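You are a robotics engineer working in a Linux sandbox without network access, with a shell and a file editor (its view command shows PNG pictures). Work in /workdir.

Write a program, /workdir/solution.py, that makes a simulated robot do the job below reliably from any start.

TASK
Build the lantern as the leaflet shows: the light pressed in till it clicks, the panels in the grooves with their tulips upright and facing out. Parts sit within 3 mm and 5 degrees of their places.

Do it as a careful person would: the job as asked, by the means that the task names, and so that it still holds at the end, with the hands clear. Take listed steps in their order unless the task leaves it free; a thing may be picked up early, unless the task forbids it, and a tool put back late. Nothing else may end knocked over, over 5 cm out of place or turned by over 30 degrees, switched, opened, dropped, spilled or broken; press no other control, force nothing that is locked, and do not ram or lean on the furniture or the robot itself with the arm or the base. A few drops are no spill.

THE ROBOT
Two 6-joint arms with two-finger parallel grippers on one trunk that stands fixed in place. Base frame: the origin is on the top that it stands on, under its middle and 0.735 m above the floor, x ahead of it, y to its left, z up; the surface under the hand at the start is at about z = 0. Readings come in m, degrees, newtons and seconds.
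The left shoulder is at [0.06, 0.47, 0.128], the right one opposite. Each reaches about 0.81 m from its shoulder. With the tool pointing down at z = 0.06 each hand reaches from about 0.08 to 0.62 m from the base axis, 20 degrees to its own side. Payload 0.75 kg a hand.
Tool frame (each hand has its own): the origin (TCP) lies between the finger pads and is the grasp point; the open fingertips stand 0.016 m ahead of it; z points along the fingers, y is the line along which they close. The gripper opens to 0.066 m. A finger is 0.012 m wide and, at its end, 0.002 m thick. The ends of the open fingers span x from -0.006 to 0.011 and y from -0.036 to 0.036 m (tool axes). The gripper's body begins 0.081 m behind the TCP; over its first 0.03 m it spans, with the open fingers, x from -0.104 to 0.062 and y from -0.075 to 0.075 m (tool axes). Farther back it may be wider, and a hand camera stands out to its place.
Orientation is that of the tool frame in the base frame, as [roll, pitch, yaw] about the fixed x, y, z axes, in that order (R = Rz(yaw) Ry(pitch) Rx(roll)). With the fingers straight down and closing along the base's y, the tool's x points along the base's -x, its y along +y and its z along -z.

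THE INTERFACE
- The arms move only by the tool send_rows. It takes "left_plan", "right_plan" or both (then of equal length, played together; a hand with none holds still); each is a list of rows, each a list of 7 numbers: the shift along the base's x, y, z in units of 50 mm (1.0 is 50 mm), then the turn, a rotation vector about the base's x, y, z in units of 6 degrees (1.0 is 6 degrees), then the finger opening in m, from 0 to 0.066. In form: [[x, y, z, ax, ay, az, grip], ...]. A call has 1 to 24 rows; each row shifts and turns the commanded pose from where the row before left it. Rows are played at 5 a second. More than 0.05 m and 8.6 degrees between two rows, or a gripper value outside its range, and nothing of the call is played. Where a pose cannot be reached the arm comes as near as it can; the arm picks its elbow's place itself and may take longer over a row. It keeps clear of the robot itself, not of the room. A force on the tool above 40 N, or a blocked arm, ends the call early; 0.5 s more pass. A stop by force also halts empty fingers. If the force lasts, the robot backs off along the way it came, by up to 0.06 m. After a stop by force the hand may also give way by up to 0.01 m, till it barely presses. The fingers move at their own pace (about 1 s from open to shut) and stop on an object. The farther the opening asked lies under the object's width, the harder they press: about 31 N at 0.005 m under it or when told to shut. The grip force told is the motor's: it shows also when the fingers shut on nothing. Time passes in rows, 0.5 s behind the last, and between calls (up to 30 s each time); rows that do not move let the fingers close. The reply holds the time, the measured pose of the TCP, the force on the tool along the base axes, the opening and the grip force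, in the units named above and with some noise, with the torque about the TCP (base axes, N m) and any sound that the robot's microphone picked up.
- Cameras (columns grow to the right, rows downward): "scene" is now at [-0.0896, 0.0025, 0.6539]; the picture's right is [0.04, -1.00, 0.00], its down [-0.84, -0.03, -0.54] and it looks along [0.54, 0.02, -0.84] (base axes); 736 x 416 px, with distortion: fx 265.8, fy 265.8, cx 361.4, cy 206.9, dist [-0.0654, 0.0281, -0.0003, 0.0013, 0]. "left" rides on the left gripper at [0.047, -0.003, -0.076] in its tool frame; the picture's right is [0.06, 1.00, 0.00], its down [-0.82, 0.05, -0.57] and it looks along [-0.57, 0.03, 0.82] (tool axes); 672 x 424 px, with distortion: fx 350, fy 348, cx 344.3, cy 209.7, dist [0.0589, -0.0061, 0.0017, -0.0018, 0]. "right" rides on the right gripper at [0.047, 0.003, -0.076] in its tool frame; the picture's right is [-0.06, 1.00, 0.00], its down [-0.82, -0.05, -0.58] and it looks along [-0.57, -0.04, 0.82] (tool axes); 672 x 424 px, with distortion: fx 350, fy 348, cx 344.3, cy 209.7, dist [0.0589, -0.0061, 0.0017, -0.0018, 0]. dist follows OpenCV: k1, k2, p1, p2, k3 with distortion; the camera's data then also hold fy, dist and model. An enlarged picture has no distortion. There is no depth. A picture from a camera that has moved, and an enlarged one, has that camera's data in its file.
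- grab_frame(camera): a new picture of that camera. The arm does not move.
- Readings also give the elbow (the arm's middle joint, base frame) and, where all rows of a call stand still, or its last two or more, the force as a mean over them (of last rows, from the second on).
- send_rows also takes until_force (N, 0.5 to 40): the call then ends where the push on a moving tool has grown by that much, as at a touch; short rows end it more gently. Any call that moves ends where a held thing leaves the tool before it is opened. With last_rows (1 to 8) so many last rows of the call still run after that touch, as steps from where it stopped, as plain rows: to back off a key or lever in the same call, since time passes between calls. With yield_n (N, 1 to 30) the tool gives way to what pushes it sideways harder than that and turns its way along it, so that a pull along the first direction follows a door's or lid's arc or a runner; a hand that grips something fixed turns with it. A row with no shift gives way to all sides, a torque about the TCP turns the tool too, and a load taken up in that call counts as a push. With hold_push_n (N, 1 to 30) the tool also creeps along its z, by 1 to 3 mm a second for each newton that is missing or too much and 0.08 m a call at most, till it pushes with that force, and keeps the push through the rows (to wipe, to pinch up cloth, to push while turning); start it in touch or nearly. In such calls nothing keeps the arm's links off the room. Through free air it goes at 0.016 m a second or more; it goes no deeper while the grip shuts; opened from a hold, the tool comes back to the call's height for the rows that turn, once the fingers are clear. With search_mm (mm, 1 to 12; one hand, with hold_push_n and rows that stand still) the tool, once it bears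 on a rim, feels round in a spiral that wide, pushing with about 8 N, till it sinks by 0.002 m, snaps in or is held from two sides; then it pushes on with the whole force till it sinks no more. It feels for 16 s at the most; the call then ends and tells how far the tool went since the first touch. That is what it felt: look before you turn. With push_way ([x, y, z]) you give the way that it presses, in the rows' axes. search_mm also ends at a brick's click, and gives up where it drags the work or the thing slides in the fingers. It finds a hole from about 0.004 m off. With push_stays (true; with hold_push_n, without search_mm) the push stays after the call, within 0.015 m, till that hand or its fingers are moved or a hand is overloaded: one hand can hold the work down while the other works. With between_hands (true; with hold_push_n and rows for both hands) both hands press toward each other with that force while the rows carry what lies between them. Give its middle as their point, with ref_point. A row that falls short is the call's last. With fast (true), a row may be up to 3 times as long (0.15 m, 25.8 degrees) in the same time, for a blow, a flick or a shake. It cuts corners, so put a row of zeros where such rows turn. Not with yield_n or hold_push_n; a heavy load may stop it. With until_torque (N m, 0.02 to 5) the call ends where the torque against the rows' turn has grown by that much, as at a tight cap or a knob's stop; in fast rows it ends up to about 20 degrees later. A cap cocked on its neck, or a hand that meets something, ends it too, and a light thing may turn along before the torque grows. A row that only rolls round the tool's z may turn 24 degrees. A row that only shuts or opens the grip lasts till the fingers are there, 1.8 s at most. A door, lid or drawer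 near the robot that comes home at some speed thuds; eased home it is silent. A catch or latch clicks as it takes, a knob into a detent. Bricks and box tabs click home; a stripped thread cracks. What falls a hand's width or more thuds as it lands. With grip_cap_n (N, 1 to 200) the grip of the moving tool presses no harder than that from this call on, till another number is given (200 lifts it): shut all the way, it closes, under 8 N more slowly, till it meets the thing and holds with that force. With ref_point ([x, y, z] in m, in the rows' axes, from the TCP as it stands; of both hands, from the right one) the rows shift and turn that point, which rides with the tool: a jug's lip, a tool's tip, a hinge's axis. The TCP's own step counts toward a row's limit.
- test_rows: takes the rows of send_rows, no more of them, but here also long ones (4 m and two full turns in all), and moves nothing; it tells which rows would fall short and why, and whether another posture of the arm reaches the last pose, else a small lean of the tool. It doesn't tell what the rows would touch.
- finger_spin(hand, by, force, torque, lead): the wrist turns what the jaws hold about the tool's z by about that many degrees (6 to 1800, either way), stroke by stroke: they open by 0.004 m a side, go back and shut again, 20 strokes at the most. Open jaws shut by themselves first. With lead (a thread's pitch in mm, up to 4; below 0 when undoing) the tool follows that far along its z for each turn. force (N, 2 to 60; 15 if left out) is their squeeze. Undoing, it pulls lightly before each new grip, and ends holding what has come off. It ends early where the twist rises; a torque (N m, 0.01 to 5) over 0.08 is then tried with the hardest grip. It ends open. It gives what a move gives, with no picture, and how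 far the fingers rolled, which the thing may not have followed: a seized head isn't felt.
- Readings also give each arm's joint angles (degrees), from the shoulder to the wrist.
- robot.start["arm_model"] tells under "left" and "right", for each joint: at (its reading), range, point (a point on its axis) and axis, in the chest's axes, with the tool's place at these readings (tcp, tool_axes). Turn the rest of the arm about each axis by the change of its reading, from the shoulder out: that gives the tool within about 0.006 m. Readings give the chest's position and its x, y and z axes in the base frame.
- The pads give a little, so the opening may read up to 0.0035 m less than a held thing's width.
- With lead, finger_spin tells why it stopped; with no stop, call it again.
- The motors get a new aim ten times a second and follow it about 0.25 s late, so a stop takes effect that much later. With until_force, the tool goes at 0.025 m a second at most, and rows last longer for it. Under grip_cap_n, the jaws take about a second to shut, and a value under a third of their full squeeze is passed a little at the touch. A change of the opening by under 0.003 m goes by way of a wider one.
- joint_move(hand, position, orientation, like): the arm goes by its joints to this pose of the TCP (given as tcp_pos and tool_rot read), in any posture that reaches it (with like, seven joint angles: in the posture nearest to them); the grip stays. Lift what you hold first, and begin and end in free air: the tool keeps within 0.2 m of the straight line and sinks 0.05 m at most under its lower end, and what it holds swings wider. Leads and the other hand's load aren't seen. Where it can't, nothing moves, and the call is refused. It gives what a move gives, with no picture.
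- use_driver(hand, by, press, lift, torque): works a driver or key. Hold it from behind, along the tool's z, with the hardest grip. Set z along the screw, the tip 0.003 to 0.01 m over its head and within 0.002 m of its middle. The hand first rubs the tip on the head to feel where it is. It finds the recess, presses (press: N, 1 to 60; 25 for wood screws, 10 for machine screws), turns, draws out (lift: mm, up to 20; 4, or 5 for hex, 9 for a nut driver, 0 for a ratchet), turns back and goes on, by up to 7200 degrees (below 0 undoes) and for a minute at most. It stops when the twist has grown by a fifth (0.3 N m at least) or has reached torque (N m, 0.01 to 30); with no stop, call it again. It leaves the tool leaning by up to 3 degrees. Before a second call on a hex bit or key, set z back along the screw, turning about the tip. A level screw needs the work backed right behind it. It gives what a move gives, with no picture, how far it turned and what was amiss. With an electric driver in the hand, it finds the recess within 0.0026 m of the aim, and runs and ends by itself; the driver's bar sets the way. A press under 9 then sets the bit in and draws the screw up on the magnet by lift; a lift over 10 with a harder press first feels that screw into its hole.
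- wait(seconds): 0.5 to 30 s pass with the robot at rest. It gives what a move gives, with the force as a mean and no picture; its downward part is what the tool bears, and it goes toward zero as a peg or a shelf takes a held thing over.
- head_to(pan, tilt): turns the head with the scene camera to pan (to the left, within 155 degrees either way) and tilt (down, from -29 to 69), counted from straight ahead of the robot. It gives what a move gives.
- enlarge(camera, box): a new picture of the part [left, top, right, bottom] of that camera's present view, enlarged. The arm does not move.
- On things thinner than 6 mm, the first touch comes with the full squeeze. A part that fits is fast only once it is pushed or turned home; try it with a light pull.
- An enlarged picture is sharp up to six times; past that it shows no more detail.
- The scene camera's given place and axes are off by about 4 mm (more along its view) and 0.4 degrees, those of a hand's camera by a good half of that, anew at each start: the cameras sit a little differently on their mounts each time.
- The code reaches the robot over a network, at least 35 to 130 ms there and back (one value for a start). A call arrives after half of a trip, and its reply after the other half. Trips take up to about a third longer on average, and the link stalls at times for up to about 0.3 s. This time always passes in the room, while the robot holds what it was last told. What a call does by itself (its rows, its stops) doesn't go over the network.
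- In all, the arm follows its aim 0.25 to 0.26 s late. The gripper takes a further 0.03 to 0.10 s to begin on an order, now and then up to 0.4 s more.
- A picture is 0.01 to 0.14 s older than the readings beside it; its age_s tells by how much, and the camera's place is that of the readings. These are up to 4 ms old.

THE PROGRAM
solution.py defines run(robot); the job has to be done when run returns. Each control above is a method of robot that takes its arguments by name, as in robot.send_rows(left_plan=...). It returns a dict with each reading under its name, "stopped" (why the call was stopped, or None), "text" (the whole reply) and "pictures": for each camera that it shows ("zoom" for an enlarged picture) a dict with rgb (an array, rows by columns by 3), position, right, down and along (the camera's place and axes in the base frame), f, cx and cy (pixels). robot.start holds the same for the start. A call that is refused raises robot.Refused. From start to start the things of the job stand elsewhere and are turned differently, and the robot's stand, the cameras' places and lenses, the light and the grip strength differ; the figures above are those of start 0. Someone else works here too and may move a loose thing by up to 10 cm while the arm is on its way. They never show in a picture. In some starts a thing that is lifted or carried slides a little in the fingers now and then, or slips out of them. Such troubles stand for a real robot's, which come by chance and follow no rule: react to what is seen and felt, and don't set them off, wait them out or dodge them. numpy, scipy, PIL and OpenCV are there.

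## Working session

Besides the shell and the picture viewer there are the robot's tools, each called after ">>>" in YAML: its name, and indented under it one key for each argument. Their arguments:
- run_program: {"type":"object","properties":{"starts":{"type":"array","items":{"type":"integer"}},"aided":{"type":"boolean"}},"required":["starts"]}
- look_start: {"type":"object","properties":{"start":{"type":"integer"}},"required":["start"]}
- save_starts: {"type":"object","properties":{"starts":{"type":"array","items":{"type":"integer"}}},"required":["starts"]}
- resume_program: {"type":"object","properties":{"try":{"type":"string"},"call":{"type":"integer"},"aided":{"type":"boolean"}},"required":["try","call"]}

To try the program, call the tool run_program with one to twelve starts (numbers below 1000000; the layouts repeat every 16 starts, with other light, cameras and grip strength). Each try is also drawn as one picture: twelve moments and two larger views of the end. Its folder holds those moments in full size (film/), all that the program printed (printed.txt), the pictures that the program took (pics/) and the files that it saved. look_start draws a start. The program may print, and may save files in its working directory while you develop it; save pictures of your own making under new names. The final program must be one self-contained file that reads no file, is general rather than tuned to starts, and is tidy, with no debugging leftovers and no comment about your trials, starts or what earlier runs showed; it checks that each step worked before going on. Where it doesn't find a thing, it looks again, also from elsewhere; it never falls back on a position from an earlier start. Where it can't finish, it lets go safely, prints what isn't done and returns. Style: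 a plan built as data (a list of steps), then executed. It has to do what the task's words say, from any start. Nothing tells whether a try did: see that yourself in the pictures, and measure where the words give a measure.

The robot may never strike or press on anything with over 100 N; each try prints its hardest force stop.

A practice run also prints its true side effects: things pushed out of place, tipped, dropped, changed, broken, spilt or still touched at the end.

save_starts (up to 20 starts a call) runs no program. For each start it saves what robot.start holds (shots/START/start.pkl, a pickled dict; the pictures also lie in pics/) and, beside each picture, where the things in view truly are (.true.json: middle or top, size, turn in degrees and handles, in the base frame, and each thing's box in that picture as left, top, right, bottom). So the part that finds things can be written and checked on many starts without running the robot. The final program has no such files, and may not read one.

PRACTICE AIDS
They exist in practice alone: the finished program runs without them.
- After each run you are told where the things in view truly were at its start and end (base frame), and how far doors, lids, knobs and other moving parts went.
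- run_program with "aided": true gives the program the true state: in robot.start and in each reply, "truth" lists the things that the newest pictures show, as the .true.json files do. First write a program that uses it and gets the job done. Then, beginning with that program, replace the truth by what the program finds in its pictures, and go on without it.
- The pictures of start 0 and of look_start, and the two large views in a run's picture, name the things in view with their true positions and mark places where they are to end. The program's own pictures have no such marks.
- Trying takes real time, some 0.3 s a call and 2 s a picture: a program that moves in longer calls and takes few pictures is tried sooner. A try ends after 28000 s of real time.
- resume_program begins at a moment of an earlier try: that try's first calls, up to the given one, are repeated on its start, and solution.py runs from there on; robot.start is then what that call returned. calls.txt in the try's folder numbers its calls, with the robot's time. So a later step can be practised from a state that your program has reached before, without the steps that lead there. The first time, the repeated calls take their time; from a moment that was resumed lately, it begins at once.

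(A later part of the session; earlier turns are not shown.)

>>> run_program:
  starts: [200,201,202,203,204,205,206,207]

```text
start 200: the program ran to its end; ended at 993 s after 624 calls; force stops 0; side effects: none; picture: runs/040_start200/film.png
truly, at the start (base frame, m): lantern plinth middle [0.316, 0.025, 0.014], turned -90.0 degrees; grooved post middle [0.261, 0.401, 0.089], turned 0.0 degrees; tulip panel middle [0.26, -0.211, 0.073], turned -89.0 degrees; grooved post middle [0.261, 0.337, 0.089], turned 0.0 degrees; tulip panel middle [0.33, -0.21, 0.073], turned -89.0 degrees; grooved post middle [0.261, 0.273, 0.089], turned 180.0 degrees; tulip panel middle [0.4, -0.209, 0.073], turned -89.0 degrees; grooved post middle [0.261, 0.209, 0.089], turned -90.0 degrees; tulip panel middle [0.47, -0.208, 0.073], turned -89.0 degrees; top frame middle [0.411, 0.305, 0.026], turned -90.0 degrees; lantern lid middle [0.388, -0.34, 0.027], turned -65.0 degrees; panel board middle [0.363, -0.27, 0.013], turned -89.0 degrees; lantern leaflet middle [0.63, 0.03, 0.133], turned -89.0 degrees; post board middle [0.366, 0.305, 0.013], turned -90.0 degrees
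truly, at the end (base frame, m): lantern plinth middle [0.316, 0.025, 0.014], turned -90.0 degrees; grooved post middle [0.371, -0.03, 0.092], turned 90.0 degrees; tulip panel middle [0.261, 0.025, 0.092], turned -90.0 degrees; grooved post middle [0.261, -0.03, 0.092], turned 1.0 degrees; tulip panel middle [0.317, 0.08, 0.092], turned 180.0 degrees; grooved post middle [0.261, 0.08, 0.092], turned -90.0 degrees; grooved post middle [0.371, 0.08, 0.092], turned 179.0 degrees; tulip panel middle [0.316, -0.029, 0.092], turned 0.0 degrees; top frame middle [0.316, 0.025, 0.163], turned -90.0 degrees; lantern lid middle [0.317, 0.025, 0.178], turned 0.0 degrees; post board middle [0.366, 0.305, 0.013], turned -90.0 degrees; panel board middle [0.363, -0.27, 0.013], turned -89.0 degrees
The lantern is built.

start 201: the program ran to its end; ended at 852 s after 580 calls; force stops 0; side effects: none; picture: runs/040_start201/film.png
truly, at the start (base frame, m): lantern plinth middle [0.316, -0.075, 0.014], turned -90.0 degrees; grooved post middle [0.261, 0.301, 0.089], turned 0.0 degrees; tulip panel middle [0.261, -0.321, 0.073], turned -89.0 degrees; grooved post middle [0.261, 0.237, 0.089], turned 0.0 degrees; tulip panel middle [0.331, -0.32, 0.073], turned -89.0 degrees; grooved post middle [0.261, 0.173, 0.089], turned -180.0 degrees; tulip panel middle [0.401, -0.32, 0.073], turned -89.0 degrees; grooved post middle [0.261, 0.109, 0.089], turned -90.0 degrees; tulip panel middle [0.471, -0.319, 0.073], turned -89.0 degrees; top frame middle [0.411, 0.205, 0.026], turned -90.0 degrees; lantern lid middle [0.482, -0.45, 0.027], turned 168.0 degrees; puck light middle [0.236, -0.479, 0.023], turned -99.0 degrees; post board middle [0.366, 0.205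, 0.013], turned -90.0 degrees; panel board middle [0.364, -0.38, 0.013], turned -89.0 degrees; lantern leaflet middle [0.634, -0.075, 0.133], turned -90.0 degrees
truly, at the end (base frame, m): lantern plinth middle [0.316, -0.075, 0.014], turned -90.0 degrees; grooved post middle [0.371, -0.13, 0.092], turned 90.0 degrees; tulip panel middle [0.261, -0.075, 0.092], turned -90.0 degrees; grooved post middle [0.261, -0.13, 0.092], turned 0.0 degrees; tulip panel middle [0.316, -0.02, 0.092], turned -180.0 degrees; grooved post middle [0.371, -0.02, 0.092], turned -180.0 degrees; grooved post middle [0.261, -0.02, 0.092], turned -91.0 degrees; tulip panel middle [0.316, -0.13, 0.092], turned 0.0 degrees; top frame middle [0.317, -0.074, 0.163], turned -90.0 degrees; lantern lid middle [0.317, -0.074, 0.178], turned -90.0 degrees; panel board middle [0.364, -0.38, 0.013], turned -89.0 degrees; post board middle [0.366, 0.205, 0.013], turned -90.0 degrees
put the lid on: the lid is not in the hand as it should be
The lantern is built.

start 202: the program ran to its end; ended at 900 s after 566 calls; force stops 0; side effects: none; picture: runs/040_start202/film.png
truly, at the start (base frame, m): lantern plinth middle [0.316, -0.075, 0.014], turned -90.0 degrees; grooved post middle [0.261, 0.301, 0.089], turned 0.0 degrees; tulip panel middle [0.264, -0.295, 0.073], turned -90.0 degrees; grooved post middle [0.261, 0.237, 0.089], turned 0.0 degrees; tulip panel middle [0.334, -0.295, 0.073], turned -90.0 degrees; grooved post middle [0.261, 0.173, 0.089], turned -180.0 degrees; tulip panel middle [0.404, -0.295, 0.073], turned -90.0 degrees; grooved post middle [0.261, 0.109, 0.089], turned -90.0 degrees; tulip panel middle [0.474, -0.295, 0.073], turned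 -90.0 degrees; top frame middle [0.411, 0.205, 0.026], turned -90.0 degrees; lantern lid middle [0.454, -0.482, 0.027], turned 95.0 degrees; puck light middle [0.309, -0.42, 0.023], turned -77.0 degrees; post board middle [0.366, 0.205, 0.013], turned -90.0 degrees; panel board middle [0.366, -0.355, 0.013], turned -90.0 degrees; lantern leaflet middle [0.625, -0.055, 0.133], turned -90.0 degrees
truly, at the end (base frame, m): lantern plinth middle [0.317, -0.074, 0.014], turned -90.0 degrees; grooved post middle [0.371, -0.129, 0.092], turned 90.0 degrees; tulip panel middle [0.317, -0.019, 0.092], turned 180.0 degrees; grooved post middle [0.262, -0.13, 0.092], turned 0.0 degrees; tulip panel middle [0.261, -0.074, 0.092], turned -90.0 degrees; grooved post middle [0.261, -0.019, 0.092], turned -90.0 degrees; grooved post middle [0.372, -0.019, 0.092], turned -180.0 degrees; tulip panel middle [0.316, -0.129, 0.092], turned 0.0 degrees; top frame middle [0.316, -0.074, 0.163], turned -90.0 degrees; lantern lid middle [0.316, -0.075, 0.178], turned -180.0 degrees; panel board middle [0.366, -0.355, 0.013], turned -90.0 degrees; post board middle [0.366, 0.205, 0.013], turned -90.0 degrees
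The lantern is built.

start 203: the program ran to its end; ended at 900 s after 601 calls; force stops 0; side effects: none; picture: runs/040_start203/film.png
truly, at the start (base frame, m): lantern plinth middle [0.316, -0.075, 0.014], turned -90.0 degrees; grooved post middle [0.261, 0.301, 0.089], turned 0.0 degrees; tulip panel middle [0.264, -0.295, 0.073], turned -90.0 degrees; grooved post middle [0.261, 0.237, 0.089], turned 0.0 degrees; tulip panel middle [0.334, -0.295, 0.073], turned -90.0 degrees; grooved post middle [0.261, 0.173, 0.089], turned -180.0 degrees; tulip panel middle [0.404, -0.295, 0.073], turned -90.0 degrees; grooved post middle [0.261, 0.109, 0.089], turned -90.0 degrees; tulip panel middle [0.474, -0.295, 0.073], turned -90.0 degrees; top frame middle [0.411, 0.205, 0.026], turned -90.0 degrees; lantern lid middle [0.427, -0.516, 0.024], turned -114.0 degrees; puck light middle [0.164, -0.238, 0.014], turned -85.0 degrees; post board middle [0.366, 0.205, 0.013], turned -90.0 degrees; panel board middle [0.366, -0.355, 0.013], turned -90.0 degrees; lantern leaflet middle [0.629, -0.069, 0.133], turned -90.0 degrees
truly, at the end (base frame, m): lantern plinth middle [0.316, -0.075, 0.014], turned -90.0 degrees; grooved post middle [0.371, -0.13, 0.092], turned 90.0 degrees; tulip panel middle [0.316, -0.02, 0.092], turned 180.0 degrees; grooved post middle [0.261, -0.13, 0.092], turned 0.0 degrees; tulip panel middle [0.261, -0.075, 0.092], turned -90.0 degrees; grooved post middle [0.371, -0.02, 0.092], turned -180.0 degrees; grooved post middle [0.261, -0.02, 0.092], turned -90.0 degrees; tulip panel middle [0.315, -0.13, 0.092], turned 0.0 degrees; top frame middle [0.316, -0.075, 0.163], turned -90.0 degrees; lantern lid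 middle [0.317, -0.074, 0.178], turned 0.0 degrees; panel board middle [0.366, -0.355, 0.013], turned -90.0 degrees; post board middle [0.366, 0.205, 0.013], turned -90.0 degrees
put the lid on: the lid is no longer where it was
The lantern is built.

start 204: the program ran to its end; ended at 1013 s after 656 calls; force stops 0; side effects: none; picture: runs/040_start204/film.png
truly, at the start (base frame, m): lantern plinth middle [0.316, -0.025, 0.014], turned -90.0 degrees; grooved post middle [0.261, 0.351, 0.089], turned 0.0 degrees; tulip panel middle [0.26, -0.259, 0.073], turned -88.0 degrees; grooved post middle [0.261, 0.287, 0.089], turned 0.0 degrees; tulip panel middle [0.33, -0.256, 0.073], turned -88.0 degrees; grooved post middle [0.261, 0.223, 0.089], turned -180.0 degrees; tulip panel middle [0.4, -0.254, 0.073], turned -88.0 degrees; grooved post middle [0.261, 0.159, 0.089], turned -90.0 degrees; tulip panel middle [0.47, -0.251, 0.073], turned -88.0 degrees; top frame middle [0.411, 0.255, 0.026], turned -90.0 degrees; lantern lid middle [0.472, -0.401, 0.027], turned 134.0 degrees; puck light middle [0.214, -0.401, 0.021], turned -131.0 degrees; panel board middle [0.364, -0.315, 0.013], turned -88.0 degrees; post board middle [0.366, 0.255, 0.013], turned -90.0 degrees; lantern leaflet middle [0.632, -0.05, 0.133], turned -91.0 degrees
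truly, at the end (base frame, m): lantern plinth middle [0.316, -0.025, 0.014], turned -90.0 degrees; grooved post middle [0.371, -0.08, 0.092], turned 90.0 degrees; tulip panel middle [0.261, -0.024, 0.092], turned -90.0 degrees; grooved post middle [0.261, -0.08, 0.092], turned 0.0 degrees; grooved post middle [0.261, 0.03, 0.092], turned -90.0 degrees; tulip panel middle [0.317, 0.03, 0.092], turned -180.0 degrees; grooved post middle [0.371, 0.03, 0.092], turned -180.0 degrees; tulip panel middle [0.316, -0.08, 0.092], turned 0.0 degrees; top frame middle [0.316, -0.024, 0.163], turned 0.0 degrees; lantern lid middle [0.317, -0.024, 0.178], turned -180.0 degrees; panel board middle [0.364, -0.315, 0.013], turned -88.0 degrees; post board middle [0.366, 0.255, 0.013], turned -90.0 degrees
The lantern is built.

start 205: the program ran to its end; ended at 898 s after 582 calls; force stops 0; side effects: none; picture: runs/040_start205/film.png
truly, at the start (base frame, m): lantern plinth middle [0.316, -0.075, 0.014], turned -90.0 degrees; grooved post middle [0.261, 0.301, 0.089], turned 0.0 degrees; tulip panel middle [0.272, -0.305, 0.073], turned -92.0 degrees; grooved post middle [0.261, 0.237, 0.089], turned 0.0 degrees; tulip panel middle [0.342, -0.308, 0.073], turned -92.0 degrees; grooved post middle [0.261, 0.173, 0.089], turned 180.0 degrees; tulip panel middle [0.412, -0.31, 0.073], turned -92.0 degrees; grooved post middle [0.261, 0.109, 0.089], turned -90.0 degrees; tulip panel middle [0.482, -0.313, 0.073], turned -92.0 degrees; top frame middle [0.411, 0.205, 0.026], turned -90.0 degrees; lantern lid middle [0.448, -0.499, 0.027], turned 137.0 degrees; puck light middle [0.169, -0.2, 0.014], turned -26.0 degrees; post board middle [0.366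, 0.205, 0.013], turned -90.0 degrees; panel board middle [0.372, -0.369, 0.013], turned -92.0 degrees; lantern leaflet middle [0.634, -0.075, 0.133], turned -90.0 degrees
truly, at the end (base frame, m): lantern plinth middle [0.316, -0.075, 0.014], turned -90.0 degrees; grooved post middle [0.371, -0.13, 0.092], turned 90.0 degrees; tulip panel middle [0.316, -0.02, 0.092], turned -180.0 degrees; grooved post middle [0.261, -0.13, 0.092], turned 0.0 degrees; tulip panel middle [0.26, -0.075, 0.092], turned -90.0 degrees; grooved post middle [0.371, -0.02, 0.092], turned -180.0 degrees; grooved post middle [0.261, -0.02, 0.092], turned -90.0 degrees; tulip panel middle [0.316, -0.13, 0.092], turned 0.0 degrees; top frame middle [0.316, -0.075, 0.163], turned -90.0 degrees; lantern lid middle [0.315, -0.075, 0.178], turned 180.0 degrees; panel board middle [0.372, -0.369, 0.013], turned -92.0 degrees; post board middle [0.366, 0.205, 0.013], turned -90.0 degrees
The lantern is built.

start 206: the program ran to its end; ended at 870 s after 548 calls; force stops 0; side effects: none; picture: runs/040_start206/film.png
truly, at the start (base frame, m): lantern plinth middle [0.316, -0.075, 0.014], turned -90.0 degrees; grooved post middle [0.261, 0.301, 0.089], turned 0.0 degrees; tulip panel middle [0.264, -0.295, 0.073], turned -90.0 degrees; grooved post middle [0.261, 0.237, 0.089], turned 0.0 degrees; tulip panel middle [0.334, -0.295, 0.073], turned -90.0 degrees; grooved post middle [0.261, 0.173, 0.089], turned 180.0 degrees; tulip panel middle [0.404, -0.295, 0.073], turned -90.0 degrees; grooved post middle [0.261, 0.109, 0.089], turned -90.0 degrees; tulip panel middle [0.474, -0.295, 0.073], turned -90.0 degrees; top frame middle [0.411, 0.205, 0.026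], turned -90.0 degrees; lantern lid middle [0.285, -0.477, 0.027], turned -99.0 degrees; puck light middle [0.616, -0.37, 0.014], turned 5.0 degrees; post board middle [0.366, 0.205, 0.013], turned -90.0 degrees; panel board middle [0.366, -0.355, 0.013], turned -90.0 degrees; lantern leaflet middle [0.634, -0.075, 0.133], turned -90.0 degrees
truly, at the end (base frame, m): lantern plinth middle [0.316, -0.075, 0.014], turned -90.0 degrees; grooved post middle [0.371, -0.13, 0.092], turned 89.0 degrees; tulip panel middle [0.26, -0.075, 0.092], turned -90.0 degrees; grooved post middle [0.261, -0.13, 0.092], turned 0.0 degrees; tulip panel middle [0.316, -0.02, 0.092], turned 180.0 degrees; grooved post middle [0.261, -0.02, 0.092], turned -90.0 degrees; grooved post middle [0.371, -0.02, 0.092], turned -180.0 degrees; tulip panel middle [0.316, -0.13, 0.092], turned 0.0 degrees; top frame middle [0.316, -0.075, 0.163], turned -90.0 degrees; lantern lid middle [0.316, -0.074, 0.178], turned 0.0 degrees; panel board middle [0.366, -0.355, 0.013], turned -90.0 degrees; post board middle [0.366, 0.205, 0.013], turned -90.0 degrees
The lantern is built.

start 207: the program ran to its end; ended at 1268 s after 819 calls; force stops 0; side effects: none; picture: runs/040_start207/film.png
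truly, at the start (base frame, m): lantern plinth middle [0.316, 0.025, 0.014], turned -90.0 degrees; grooved post middle [0.261, 0.401, 0.089], turned 0.0 degrees; tulip panel middle [0.267, -0.199, 0.073], turned -95.0 degrees; grooved post middle [0.261, 0.337, 0.089], turned 0.0 degrees; tulip panel middle [0.336, -0.205, 0.073], turned -95.0 degrees; grooved post middle [0.261, 0.273, 0.089], turned 180.0 degrees; tulip panel middle [0.406, -0.211, 0.073], turned -95.0 degrees; grooved post middle [0.261, 0.209, 0.089], turned -90.0 degrees; tulip panel middle [0.476, -0.217, 0.073], turned -95.0 degrees; top frame middle [0.411, 0.305, 0.026], turned -90.0 degrees; lantern lid middle [0.312, -0.369, 0.027], turned 8.0 degrees; puck light middle [0.193, -0.308, 0.019], turned 52.0 degrees; post board middle [0.366, 0.305, 0.013], turned -90.0 degrees; panel board middle [0.363, -0.268, 0.013], turned -95.0 degrees; lantern leaflet middle [0.632, -0.025, 0.133], turned -90.0 degrees
truly, at the end (base frame, m): lantern plinth middle [0.316, 0.025, 0.014], turned -90.0 degrees; grooved post middle [0.371, -0.03, 0.092], turned 90.0 degrees; tulip panel middle [0.372, 0.026, 0.092], turned 90.0 degrees; grooved post middle [0.261, -0.03, 0.092], turned 0.0 degrees; tulip panel middle [0.315, 0.08, 0.092], turned 180.0 degrees; grooved post middle [0.261, 0.08, 0.092], turned -90.0 degrees; tulip panel middle [0.261, 0.026, 0.092], turned -90.0 degrees; grooved post middle [0.371, 0.08, 0.092], turned -180.0 degrees; tulip panel middle [0.316, -0.029, 0.092], turned 0.0 degrees; top frame middle [0.316, 0.026, 0.163], turned 0.0 degrees; lantern lid middle [0.317, 0.026, 0.178], turned 0.0 degrees; post board middle [0.366, 0.305, 0.013], turned -90.0 degrees; panel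 board middle [0.363, -0.268, 0.013], turned -95.0 degrees
put the lid on: the right arm was stopped: stopped in row 9 (right hand): the held thing left the tool; the commanded pose is now the measured one
put the lid on: the right arm was stopped: stopped in row 9 (right hand): the held thing left the tool; the commanded pose is now the measured one
The lantern is built.
```

View /workdir/runs/040_start207/film.png

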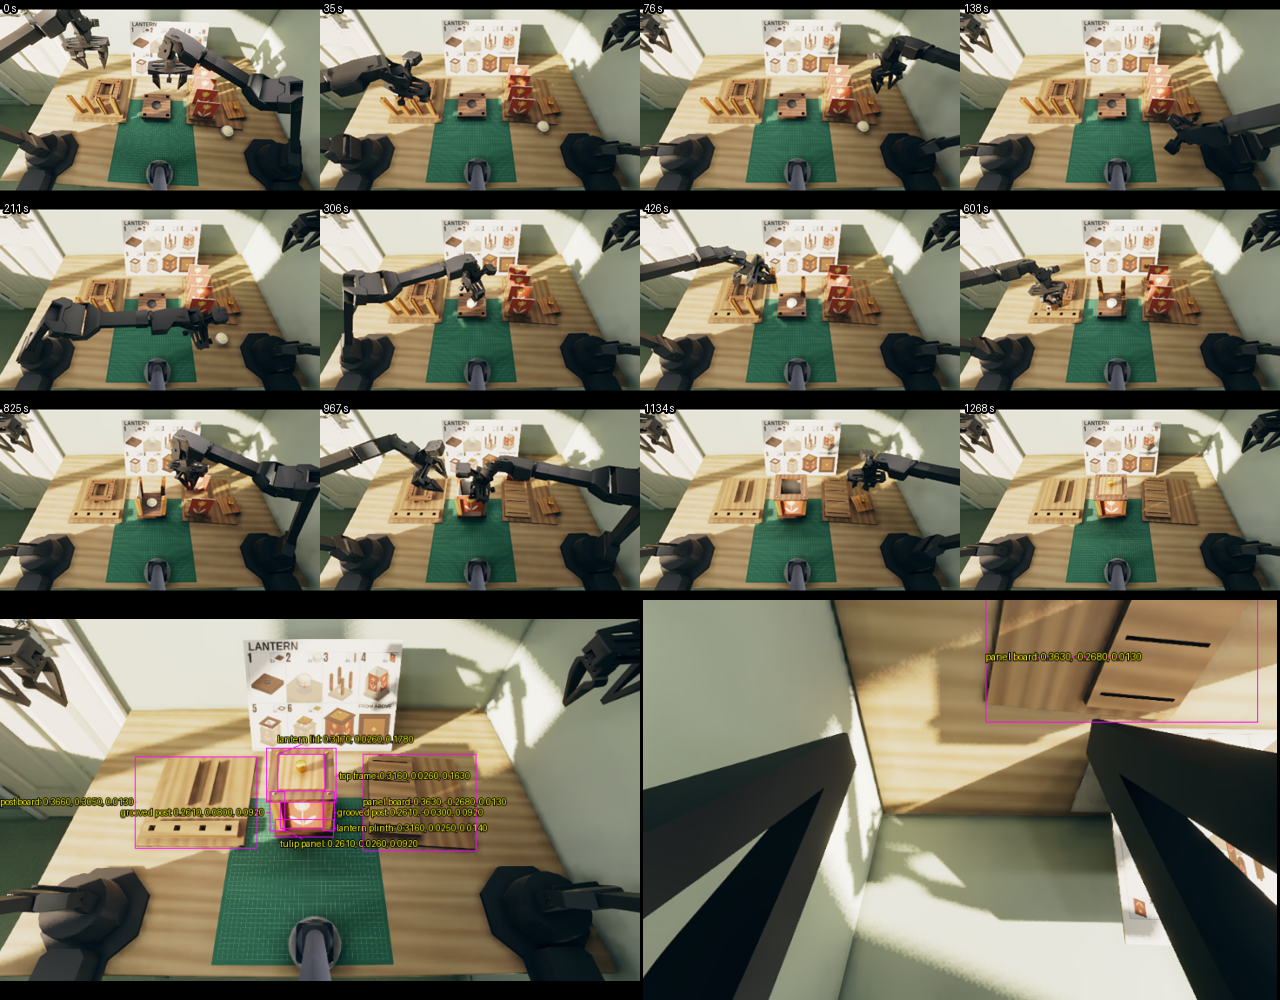

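```bash
cd /workdir && ls runs/040_start207 && cat runs/040_start207/printed.txt && grep -n -i -E "click|thud|left the tool" runs/040_start20*/calls.txt | cut -c1-260 | head -40; cat o.sh
```

```text
calls.txt
film
film.png
pics
printed.txt
solution.py
put the lid on: the right arm was stopped: stopped in row 9 (right hand): the held thing left the tool; the commanded pose is now the measured one
put the lid on: the right arm was stopped: stopped in row 9 (right hand): the held thing left the tool; the commanded pose is now the measured one
The lantern is built.
#!/bin/bash
d=/workdir/runs/$1; [ -d $d ] || d=$(ls -d /workdir/runs/${1}* | head -1); sed 's/  */ /g; s/ [lr]\[.*//; s/\[ /[/g' $d/out.txt | cut -c1-200
```

```bash
cd /workdir && tail -130 runs/040_start207/calls.txt | cut -c1-200; ls runs/040_start207/pics | tail -60 | tr '\n' ' '
```

```text
690 1069.0 s send_rows
691 1075.2 s send_rows
692 1076.4 s send_rows
693 1081.4 s send_rows
694 1081.5 s enlarge
695 1082.2 s enlarge
696 1082.2 s grab_frame
697 1082.5 s grab_frame
698 1087.1 s send_rows
699 1088.3 s send_rows
700 1088.3 s enlarge
701 1088.4 s grab_frame
702 1088.7 s grab_frame
703 1092.0 s send_rows
704 1092.1 s enlarge
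705 1092.2 s grab_frame
706 1092.4 s grab_frame
707 1095.1 s send_rows
708 1095.8 s send_rows
709 1097.4 s send_rows
710 1099.6 s send_rows
711 1099.7 s enlarge
712 1099.8 s grab_frame
713 1100.0 s enlarge
714 1102.0 s test_rows
715 1107.5 s send_rows
716 1108.8 s send_rows
717 1110.6 s send_rows
718 1116.1 s send_rows
719 1116.2 s enlarge
720 1116.3 s grab_frame
721 1118.5 s send_rows
722 1120.5 s send_rows
723 1121.7 s send_rows
724 1122.9 s send_rows
725 1124.1 s send_rows
726 1125.4 s send_rows
727 1127.8 s send_rows
728 1127.9 s enlarge
729 1128.0 s grab_frame
730 1131.5 s send_rows
731 1133.5 s send_rows
732 1137.6 s send_rows
733 1139.4 s send_rows
734 1140.2 s joint_move
735 1140.3 s enlarge
736 1141.0 s enlarge
737 1141.8 s enlarge
738 1142.0 s enlarge
739 1147.2 s send_rows
740 1147.3 s enlarge
741 1147.4 s grab_frame
742 1147.6 s enlarge
743 1152.9 s send_rows
744 1153.0 s enlarge
745 1153.0 s enlarge
746 1155.6 s enlarge
747 1160.0 s send_rows
748 1160.1 s enlarge
749 1160.2 s grab_frame
750 1160.4 s enlarge
751 1163.3 s test_rows
752 1164.7 s send_rows
753 1167.7 s send_rows
754 1167.8 s enlarge
755 1167.9 s grab_frame
756 1170.6 s send_rows
757 1172.4 s send_rows
758 1173.6 s send_rows
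759 1175.0 s send_rows
760 1177.6 s send_rows
761 1179.2 s send_rows
762 1183.7 s send_rows
763 1185.1 s send_rows
764 1186.0 s joint_move
765 1186.0 s enlarge
766 1186.6 s enlarge
767 1187.2 s enlarge
768 1187.4 s enlarge
769 1191.4 s send_rows
770 1191.5 s enlarge
771 1191.6 s grab_frame
772 1191.7 s enlarge
773 1193.7 s test_rows
774 1195.0 s send_rows
775 1198.0 s send_rows
776 1198.1 s enlarge
777 1198.2 s grab_frame
778 1200.7 s send_rows
779 1202.5 s send_rows
780 1203.7 s send_rows
781 1205.1 s send_rows
782 1207.5 s send_rows
783 1207.6 s enlarge
784 1207.7 s grab_frame
785 1211.0 s send_rows
786 1216.7 s send_rows
787 1219.9 s send_rows
788 1225.1 s send_rows
789 1225.2 s enlarge
790 1225.6 s enlarge
791 1225.7 s grab_frame
792 1225.8 s grab_frame
793 1226.1 s enlarge
794 1234.2 s send_rows
795 1235.4 s send_rows
796 1236.6 s send_rows
797 1237.8 s send_rows
798 1239.0 s send_rows
799 1240.2 s send_rows
800 1240.3 s enlarge
801 1240.4 s grab_frame
802 1240.6 s grab_frame
803 1240.8 s enlarge
804 1247.3 s send_rows
805 1247.4 s enlarge
806 1247.5 s grab_frame
807 1247.7 s enlarge
808 1249.8 s send_rows
809 1251.0 s send_rows
810 1253.2 s send_rows
811 1253.3 s enlarge
812 1253.4 s grab_frame
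813 1253.6 s enlarge
814 1259.4 s send_rows
815 1264.9 s send_rows
816 1266.0 s send_rows
817 1267.4 s send_rows
818 1267.5 s enlarge
819 1267.9 s enlarge
806_zoom.json 806_zoom.png 807_right.json 807_right.png 817_zoom.json 817_zoom.png 818_zoom.json 818_zoom.png 819_zoom.json 819_zoom.png 820_zoom.json 820_zoom.png 822_zoom.json 822_zoom.png 823_right.json 823_right.png 824_zoom.json 824_zoom.png 829_zoom.json 829_zoom.png 830_right.json 830_right.png 836_zoom.json 836_zoom.png 837_right.json 837_right.png 842_zoom.json 842_zoom.png 843_zoom.json 843_zoom.png 844_right.json 844_right.png 845_left.json 845_left.png 846_zoom.json 846_zoom.png 853_zoom.json 853_zoom.png 854_right.json 854_right.png 855_left.json 855_left.png 856_zoom.json 856_zoom.png 858_zoom.json 858_zoom.png 859_right.json 859_right.png 860_zoom.json 860_zoom.png 864_zoom.json 864_zoom.png 865_right.json 865_right.png 866_zoom.json 866_zoom.png 872_zoom.json 872_zoom.png 873_zoom.json 873_zoom.png 
```

```bash
cd /workdir && wc -l src/*.py && cat src/i_work.py
```

```text
    87 src/a_core.py
   231 src/b_shapes.py
   338 src/c_view.py
    66 src/d_chain.py
   279 src/e_arm.py
   189 src/f_rig.py
   495 src/g_eyes.py
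   191 src/h_plan.py
   353 src/i_work.py
    47 src/y_main.py
  2276 total

# ---------------------------------------------------------------- handling the parts
class Spot:
    """A place in the lantern (mm, degrees): a position that is then turned about the middle to its side, how deep
    the part sinks into it, and the turns of the part that all fit."""

    def __init__(self, position, depth, side=0, turns=(0,)):
        self.places = [pose(yaw=side) @ pose(np.array(position) * MM, yaw=yaw) for yaw in turns]
        self.depth = depth * MM


class Builder(Planner):
    """Takes the parts and fits them."""

    def __init__(self, robot):
        super().__init__(robot)
        self.move = None  # the move that is under way

    def seat(self, spot):
        return Seat(self.thing("plinth"), spot.places, spot.depth)

    def loose(self, name):
        return [body for body in self.things if body.name == name and body not in self.fitted]

    @staticmethod
    def sits(part, seat):
        """The place of the seat in which the part was last seen, or None."""
        for place in seat.places:
            off = gap(seat.base.where @ place, part.where)
            if norm(off[:3]) < 2.7 and norm(off[3:5] if part.name == "light" else off[3:]) < 4.5:
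                return place
        return None

    def guides(self, part, goal):
        """The fitted parts that guide this one into its place."""
        name, reach = {"panel": ("post", 0.07), "frame": ("post", 0.1), "lid": ("frame", 0.02)}.get(part.name, ("", 0))
        return [other for other in self.fitted if other.name == name and norm(other.where[:2, 3] - goal[:2, 3]) < reach]

    def guided(self, part, base, place):
        """The place as the guiding parts offer it, where they truly stand."""
        guides = self.guides(part, base.where @ place)
        if not guides:
            return base.where @ place
        plinth = self.thing("plinth").where
        marks = np.array([(0, 0, POST)] if len(guides) > 1 else [(*corner, 0) for corner in square(WINDOW)]) * MM
        meant = np.vstack([apply(plinth @ self.fitted[guide], marks) for guide in guides]) @ [1, 1j, 0]
        seen = np.vstack([apply(guide.where, marks) for guide in guides]) @ [1, 1j, 0]
        shift, yaw = (seen.mean() - meant.mean()) / MM, np.angle(np.vdot(meant - meant.mean(), seen), deg=True)
        return nudged(base.where @ place, [shift.real, shift.imag, 0, 0, 0, yaw])

    def choose(self, name, spot, via):
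        """The best move of a loose part to the spot or, where that is out of easy reach, to the spot `via`."""
        parts = self.loose(name)
        move = self.best_move(parts, self.seat(spot), 4.0 if name == "light" else np.inf)
        if move is None and name == "light":
            self.draw_out(parts[0])
            move = self.best_move(self.loose(name), self.seat(spot))
        if via and (move is None or move.cost > 6) and all(self.sits(part, self.seat(via)) is None for part in parts):
            move = self.best_move(parts, self.seat(via)) or move
        if move is None:
            raise Trouble(f"no arm can bring a {name} to its place")
        return move

    def approach(self, move, opening):
        """Takes the hand close to the part and looks at it once more; returns the tool's pose at the part."""
        arm, part, before = move.arm, move.part, move.part.where
        self.park(self.other(arm))
        self.travel(arm, arm.path_to(backed(arm.tool_at(move.start)), start=move.start)[-1], opening)
        part.doubt = part.doubt + self.play_of(part, 0.7)
        if self.observe([part], [arm])[0] < SEEN or norm(gap(before, part.where)) > 8:
            raise Trouble(f"the {part.name} is no longer where it was")
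        return part.where @ move.grip

    def poise(self, move):
        """Brings the fingertips just over the part's top; returns the tool's pose at the touch."""
        tool = self.approach(move, POKE)
        move.arm.move(raised(tool, 0.008), 0.008)
        move.arm.trim(raised(tool, 0.008))
        return tool

    def drag(self, move):
        """Takes a part along to the seat with the fingertips on its top, sinking whenever they bear too lightly."""
        arm, part = move.arm, move.part
        step, gone, depth = (move.seat.places[0][:3, 3] - part.where[:3, 3]) / 10, 0, -3 * MM
        P('draw',move.cost,move.start.round(),step/MM)
        tool = self.poise(move)
        arm.follow(arm.path_to(raised(tool, -depth), 0.002), touching=True)
        firm = arm.force[2] + 7
        while gone < 10 and depth < 15 * MM:
            gone, depth = (gone + 1, depth) if arm.force[2] > firm else (gone, depth + 1 * MM)
            arm.follow(arm.path_to(shifted(tool, gone * step - depth * UP))[-1:], touching=True)
            P('  down',gone,depth/MM,gap(tool,arm.tool).round(1),arm.force)
        part.where, part.doubt = shifted(part.where, gone * step), self.play_of(part, 3.0)
        arm.move(backed(arm.tool), 0.008)

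    def draw_out(self, light):
        """Slides a light that stands too cramped for a grip to more open ground."""
        for arm in self.arms:
            arm.set_grip(POKE)
        move = next(filter(None, (self.best_poke(light, shift) for shift in self.ways_out(light)[:3])), None)
        if move:
            self.drag(move)
        for arm in self.arms:
            self.park(arm)
        self.review([light])

    def take(self, move):
        """Grips the part and lifts it clear."""
        arm, part, handling = move.arm, move.part, HANDLING[move.part.name]
        P('take',part.name,move.arm.side,move.cost,move.start.round(),move.end.round())
        self.move = move
        self.tried.append(move)
        target = self.approach(move, handling.opening)
        arm.move(backed(target, 0.025))
        arm.move(target, 0.008)
        if arm.trim(target) > 4 * MM:
            raise Trouble(f"the hand does not get round the {part.name}")
        arm.set_grip(0.0)
        if not handling.fills(arm.opening):
            raise Trouble(f"the fingers missed the {part.name}")
        arm.load, arm.hold = part, inverse(arm.tool) @ part.where
        level = part.where[2, 3] + lift_from(move.origin.depth)
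        for _ in range(3):
            arm.move(raised(arm.tool, level - part.where[2, 3]), 0.005)
            self.check_load(arm)
            if part.where[2, 3] > level - 0.01:
                self.travel(arm, self.hoisted(arm, arm.joints))
                return
        raise Trouble(f"the {part.name} does not come free")

    def check_load(self, arm, watchers=(), guides=(), focus=None, play=1.5):
        """Finds how the part truly sits in the hand."""
        before, arm.load.doubt = arm.load.where, self.play_of(arm.load, play)
        for guide in guides:
            guide.doubt = doubt_of(0.4, tilt=0.4)
        looks = (self.observe([arm.load, *guides], [arm, *watchers], points)[0] > SEEN for points in (focus, None))
        if not HANDLING[arm.load.name].fills(arm.opening) or not any(looks):
            raise Trouble(f"the {arm.load.name} is not in the hand as it should be")
        if norm(gap(before, arm.load.where)[3:]) > 12:
            raise Trouble(f"the {arm.load.name} has turned in the fingers")

    def post_watcher(self, worker, points, postures):
        """Takes the idle hand to where its camera sees the points, out of the worker's way; returns it in a list."""
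        arm, middle = self.other(worker), points.mean(0)
        busy = [body for joints in postures for body in worker.bodies(joints)]
        self.fixtures += busy
        places = self.standpoints(arm, middle, (0.22, 0.27, 0.32), (0, -30, 30, -55, 55), (35, 50, 20))
        places, head = list(itertools.islice(places, 14)), self.head.where[:3, 3]
        del self.fixtures[-len(busy):]

        def cost(joints):
            eye = arm.eye_at(joints)
            blind = covered(points, eye, busy[:5] + self.things) + covered(points, head, arm.bodies(joints))
            alike = unit(eye - middle) @ unit(head - middle)
            return 2 * blind + 2 * norm(eye - middle) + alike ** 2 + (joints[3] / 110) ** 2

        return [arm] if self.try_travel(arm, sorted(places, key=cost)[:3]) else []

    def reachable(self, arm, seat):
        """The place of the seat that the arm best reaches with the part as it holds it, and its posture there."""
        options = []
        for place in seat.places:
            joints, strain = self.posture(arm, seat.base.where @ place @ inverse(arm.hold), seat.depth + OVER, 0)
            if joints is not None:
                options.append((strain + 0.01 * norm(joints - self.move.end), place, joints))
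        return next(((place, joints) for _, place, joints in sorted(options, key=lambda option: option[0])
                     if self.room(arm, arm.load, joints, seat.depth + OVER) > -1 * MM), (None, None))

    def put(self, arm, seats):
        """Carries the part to the first of the seats that the arm reaches, leads it in and lets go."""
        part, handling = arm.load, HANDLING[arm.load.name]
        for seat in seats:
            place, end = self.reachable(arm, seat)
            if place is not None:
                break
        else:
            raise Trouble(f"the {part.name} can't be held over its place")
        goal = seat.base.where @ place
        self.travel(arm, self.hoisted(arm, arm.path_to(raised(arm.tool_at(end), seat.depth + OVER), start=end)[-1]))
        corners = part.shape.corners()
        rim = apply(raised(goal, seat.depth), corners * [1, 1, 0] + handling.tip)
        rim += (rim - rim.mean(0)) * 0.01 / np.abs(corners[:, :2]).max()
        rim += np.where(corners[:, 2:] > 0.005, 0.012, 0.002) * UP
        watchers = self.post_watcher(arm, rim, [arm.joints, end])
        guides, focus = self.guides(part, goal), np.vstack([around(point, 0.022) for point in rim])
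        if not self.track(self.thing("plinth")):
            raise Trouble("the plinth is no longer where it was")
        self.check_load(arm, watchers, guides, np.vstack([focus, extent(part)]), 2.5)
        self.enter(arm, seat, place, lambda: self.check_load(arm, watchers, guides, focus, 0.8))
        self.push_home(arm, seat, place)
        self.let_go(arm)
        part.where, part.doubt = seat.base.where @ place, self.play_of(part, 0.5) + doubt_of(0, 2)
        if self.observe([part], [arm, *watchers])[0] < SEEN:
            raise Trouble(f"the {part.name} does not sit in its place")
        P('  DONE',gap(seat.base.where@place,part.where).round(1),self.heard)

    @staticmethod
    def heights(part, goal):
        """How high the corners of the part's tip are over their places."""
        corners = part.shape.corners() * [1, 1, 0] + HANDLING[part.name].tip
        return (apply(part.where, corners) - apply(goal, corners))[:, 2]

    def enter(self, arm, seat, place, look):
        """Gets the tip of the held part into the seat's mouth, lifting it off and aiming anew after each miss."""
        part, handling, bias = arm.load, HANDLING[arm.load.name], np.zeros(3)

        def mouth():
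            return raised(self.guided(part, seat.base, place), seat.depth)

        for _ in range(8):
            landing = arm.path_to(shifted(mouth(), -bias) @ inverse(arm.hold))[-1]
            hover = arm.tool_at(landing + arm.swing(landing, (PEG + 3 if part.name == "panel" else 6) * MM))
            arm.move(hover, 0.006)
            arm.trim(hover, apply(arm.hold, handling.tip), handling.leeway)
            held = apply(arm.hold, handling.tip)
            look()
            if norm(apply(arm.hold, handling.tip) - held) > 2.5 * MM:
                continue
            arm.stab(shifted(mouth(), -bias) @ inverse(arm.hold), apply(arm.hold, handling.tip), 7 * MM,
                     np.multiply(handling.leeway, [0.3, 0.3, 0.3, 1, 1, 1]))
            look()
            miss = apply(part.where, handling.tip) - apply(mouth(), handling.tip)
            P('  stab',gap(mouth()@pose(handling.tip),part.where@pose(handling.tip)).round(1),arm.force)
            if self.heights(part, mouth()).max() < -2 * MM or (seat.depth < 3 * MM and (
                    miss[2] < 1.3 * MM - seat.depth or norm(miss * [1, 1, 0.5]) < 0.7 * MM)):
                return
            bias = np.clip(bias + 0.5 * miss * [1, 1, 0], -2 * MM, 2 * MM)
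        raise Trouble(f"the {part.name} does not go in")

    def push_home(self, arm, seat, place):
        """Leads the held part down till it is home or sinks no more."""
        part, stalls = arm.load, 0
        height = self.heights(part, seat.base.where @ place).mean()
        while height > 1.5 * MM and stalls < 2 and seat.depth > 3 * MM:
            aimed = max(height - 0.025, -0.001 - 0.005 * stalls)
            target = raised(self.guided(part, seat.base, place), aimed) @ inverse(arm.hold)
            arm.follow(arm.path_to(target, 0.004), touching=True)
            P('  push',aimed/MM,gap(self.guided(part,seat.base,place),part.where).round(1),arm.force)
            before, height = height, self.heights(part, seat.base.where @ place).mean()
            stalls += before - height < 1 * MM
        if height > 8 * MM:
            raise Trouble(f"the {part.name} has jammed")

    @staticmethod
    def let_go(arm):
        """Eases the hand, opens it and takes it away from the part."""
        handling = HANDLING[arm.load.name]
        arm.follow([arm.joints], touching=True)
        arm.load = None
        arm.set_grip(handling.opening)
        arm.move(backed(arm.tool), 0.008)

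    def withdraw(self, arm):
        """Takes a hand, with what it still holds, out of whatever it is close to. A part that has left the hand is
        first looked for at the nearer end of its way."""
        part = arm.load
        if part and not HANDLING[part.name].fills(arm.opening):
            ends = [seat.base.where @ place for seat in (self.move.origin, self.move.seat) for place in seat.places]
            arm.load, part.where = None, min(ends, key=lambda end: norm(gap(part.where, end)))
            part.doubt = self.play_of(part, 2.0)
        if arm.load:
            path = arm.line(arm.joints, raised(arm.tool, self.sunk(part) + 0.012), 0.005)
        else:
            if arm.grip == 0:
                arm.set_grip(min(Arm.OPEN, max(arm.opening + 0.012, HANDLING[self.move.part.name].opening)))
            path = self.clearance(arm, [arm.joints]) < 0.012 and arm.line(arm.joints, backed(arm.tool), 0.008)
        if path:
            arm.glide(path)

    def recover(self):
        """Gets the hands clear after a mishap, and finds out where the things are now."""
        for arm in self.arms:
            self.withdraw(arm)
        for arm in sorted(self.arms, key=lambda one: one.load is not None):
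            self.park(arm)
        if self.surveyed:
            self.review([part for name in HANDLING for part in self.loose(name) if not self.holder(part)])

    # the kinds of step
    def fit(self, name, spot, via=None):
        """Brings a part of this kind to the spot."""
        for _ in range(4):
            if self.move and self.move.arm.load:
                self.check_load(self.move.arm, play=3.0)
            else:
                for part in self.loose(name):
                    place = self.sits(part, self.seat(spot))
                    if place is not None:
                        self.fitted[part] = place
                        return
                self.take(self.choose(name, spot, via))
            self.put(self.move.arm, [self.move.seat, self.move.origin])
        raise Trouble(f"the {name} does not stay in its place")

    def press(self, name, spot):
        """Presses on the middle of a part that lies over the spot till it clicks in."""
        part, seat = self.thing(name), self.seat(spot)
        if not self.track(seat.base):
            raise Trouble("the plinth is no longer where it was")
        move = self.best_poke(part, np.zeros(3))
        if move is None:
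            raise Trouble(f"no arm reaches the {name}")
        arm, tool = move.arm, self.poise(move)
        for depth in range(8, 44, 4):
            if "snap" in self.heard or arm.force[2] > 34:
                break
            arm.follow(arm.path_to(raised(tool, -depth * MM), 0.004 if depth == 8 else 0.1), touching=True)
            P('  press',depth,gap(tool,arm.tool).round(1),arm.force,self.heard)
        arm.move(raised(tool, 0.03))
        arm.set_grip(Arm.OPEN)
        part.where, part.doubt = seat.base.where @ seat.places[0], self.play_of(part, 0.5) + doubt_of(0, 3)
        seen = self.observe([part], [arm])[0] > SEEN and self.sits(part, seat) is not None
        home = "snap" in self.heard or self.heights(part, seat.base.where @ seat.places[0]).mean() < 1.5 * MM
        if not (seen and home):
            raise Trouble(f"the {name} has not clicked in")
        P('  DONE',gap(seat.base.where@seat.places[0],part.where).round(1),self.heard)
        self.fitted[part] = seat.places[0]

    def inspect(self):
        """Takes the hands away and checks that the parts that can be seen from outside still sit in their places."""
        for arm in self.arms:
            self.park(arm)
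        plinth = self.thing("plinth")
        if not self.track(plinth):
            raise Trouble("the plinth is no longer where it was")
        for part in self.fitted:
            part.doubt = self.play_of(part, 0.4)
        for part, score in zip(self.fitted, self.observe(list(self.fitted))):
            seat = Seat(plinth, [self.fitted[part]], 0)
            if self.match.count(part) > 80 and (score < SEEN or self.sits(part, seat) is None):
                raise Trouble(f"a {part.name} is out of its place")

    def give_up(self):
        """Puts back what is still held, and takes the hands away."""
        for arm in self.arms:
                self.withdraw(arm)
                if arm.load:
                    self.put(arm, [self.move.origin])
                if arm.load:
                    self.set_down(arm)
                self.park(arm)

    def set_down(self, arm):
        """Lowers the held part straight down till something bears it, and lets go."""
        for _ in range(30):
            before = arm.tool
            arm.follow(arm.path_to(raised(before, -0.012), 0.004), touching=True)
            if before[2, 3] - arm.tool[2, 3] < 0.004:
                break
        self.let_go(arm)
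```

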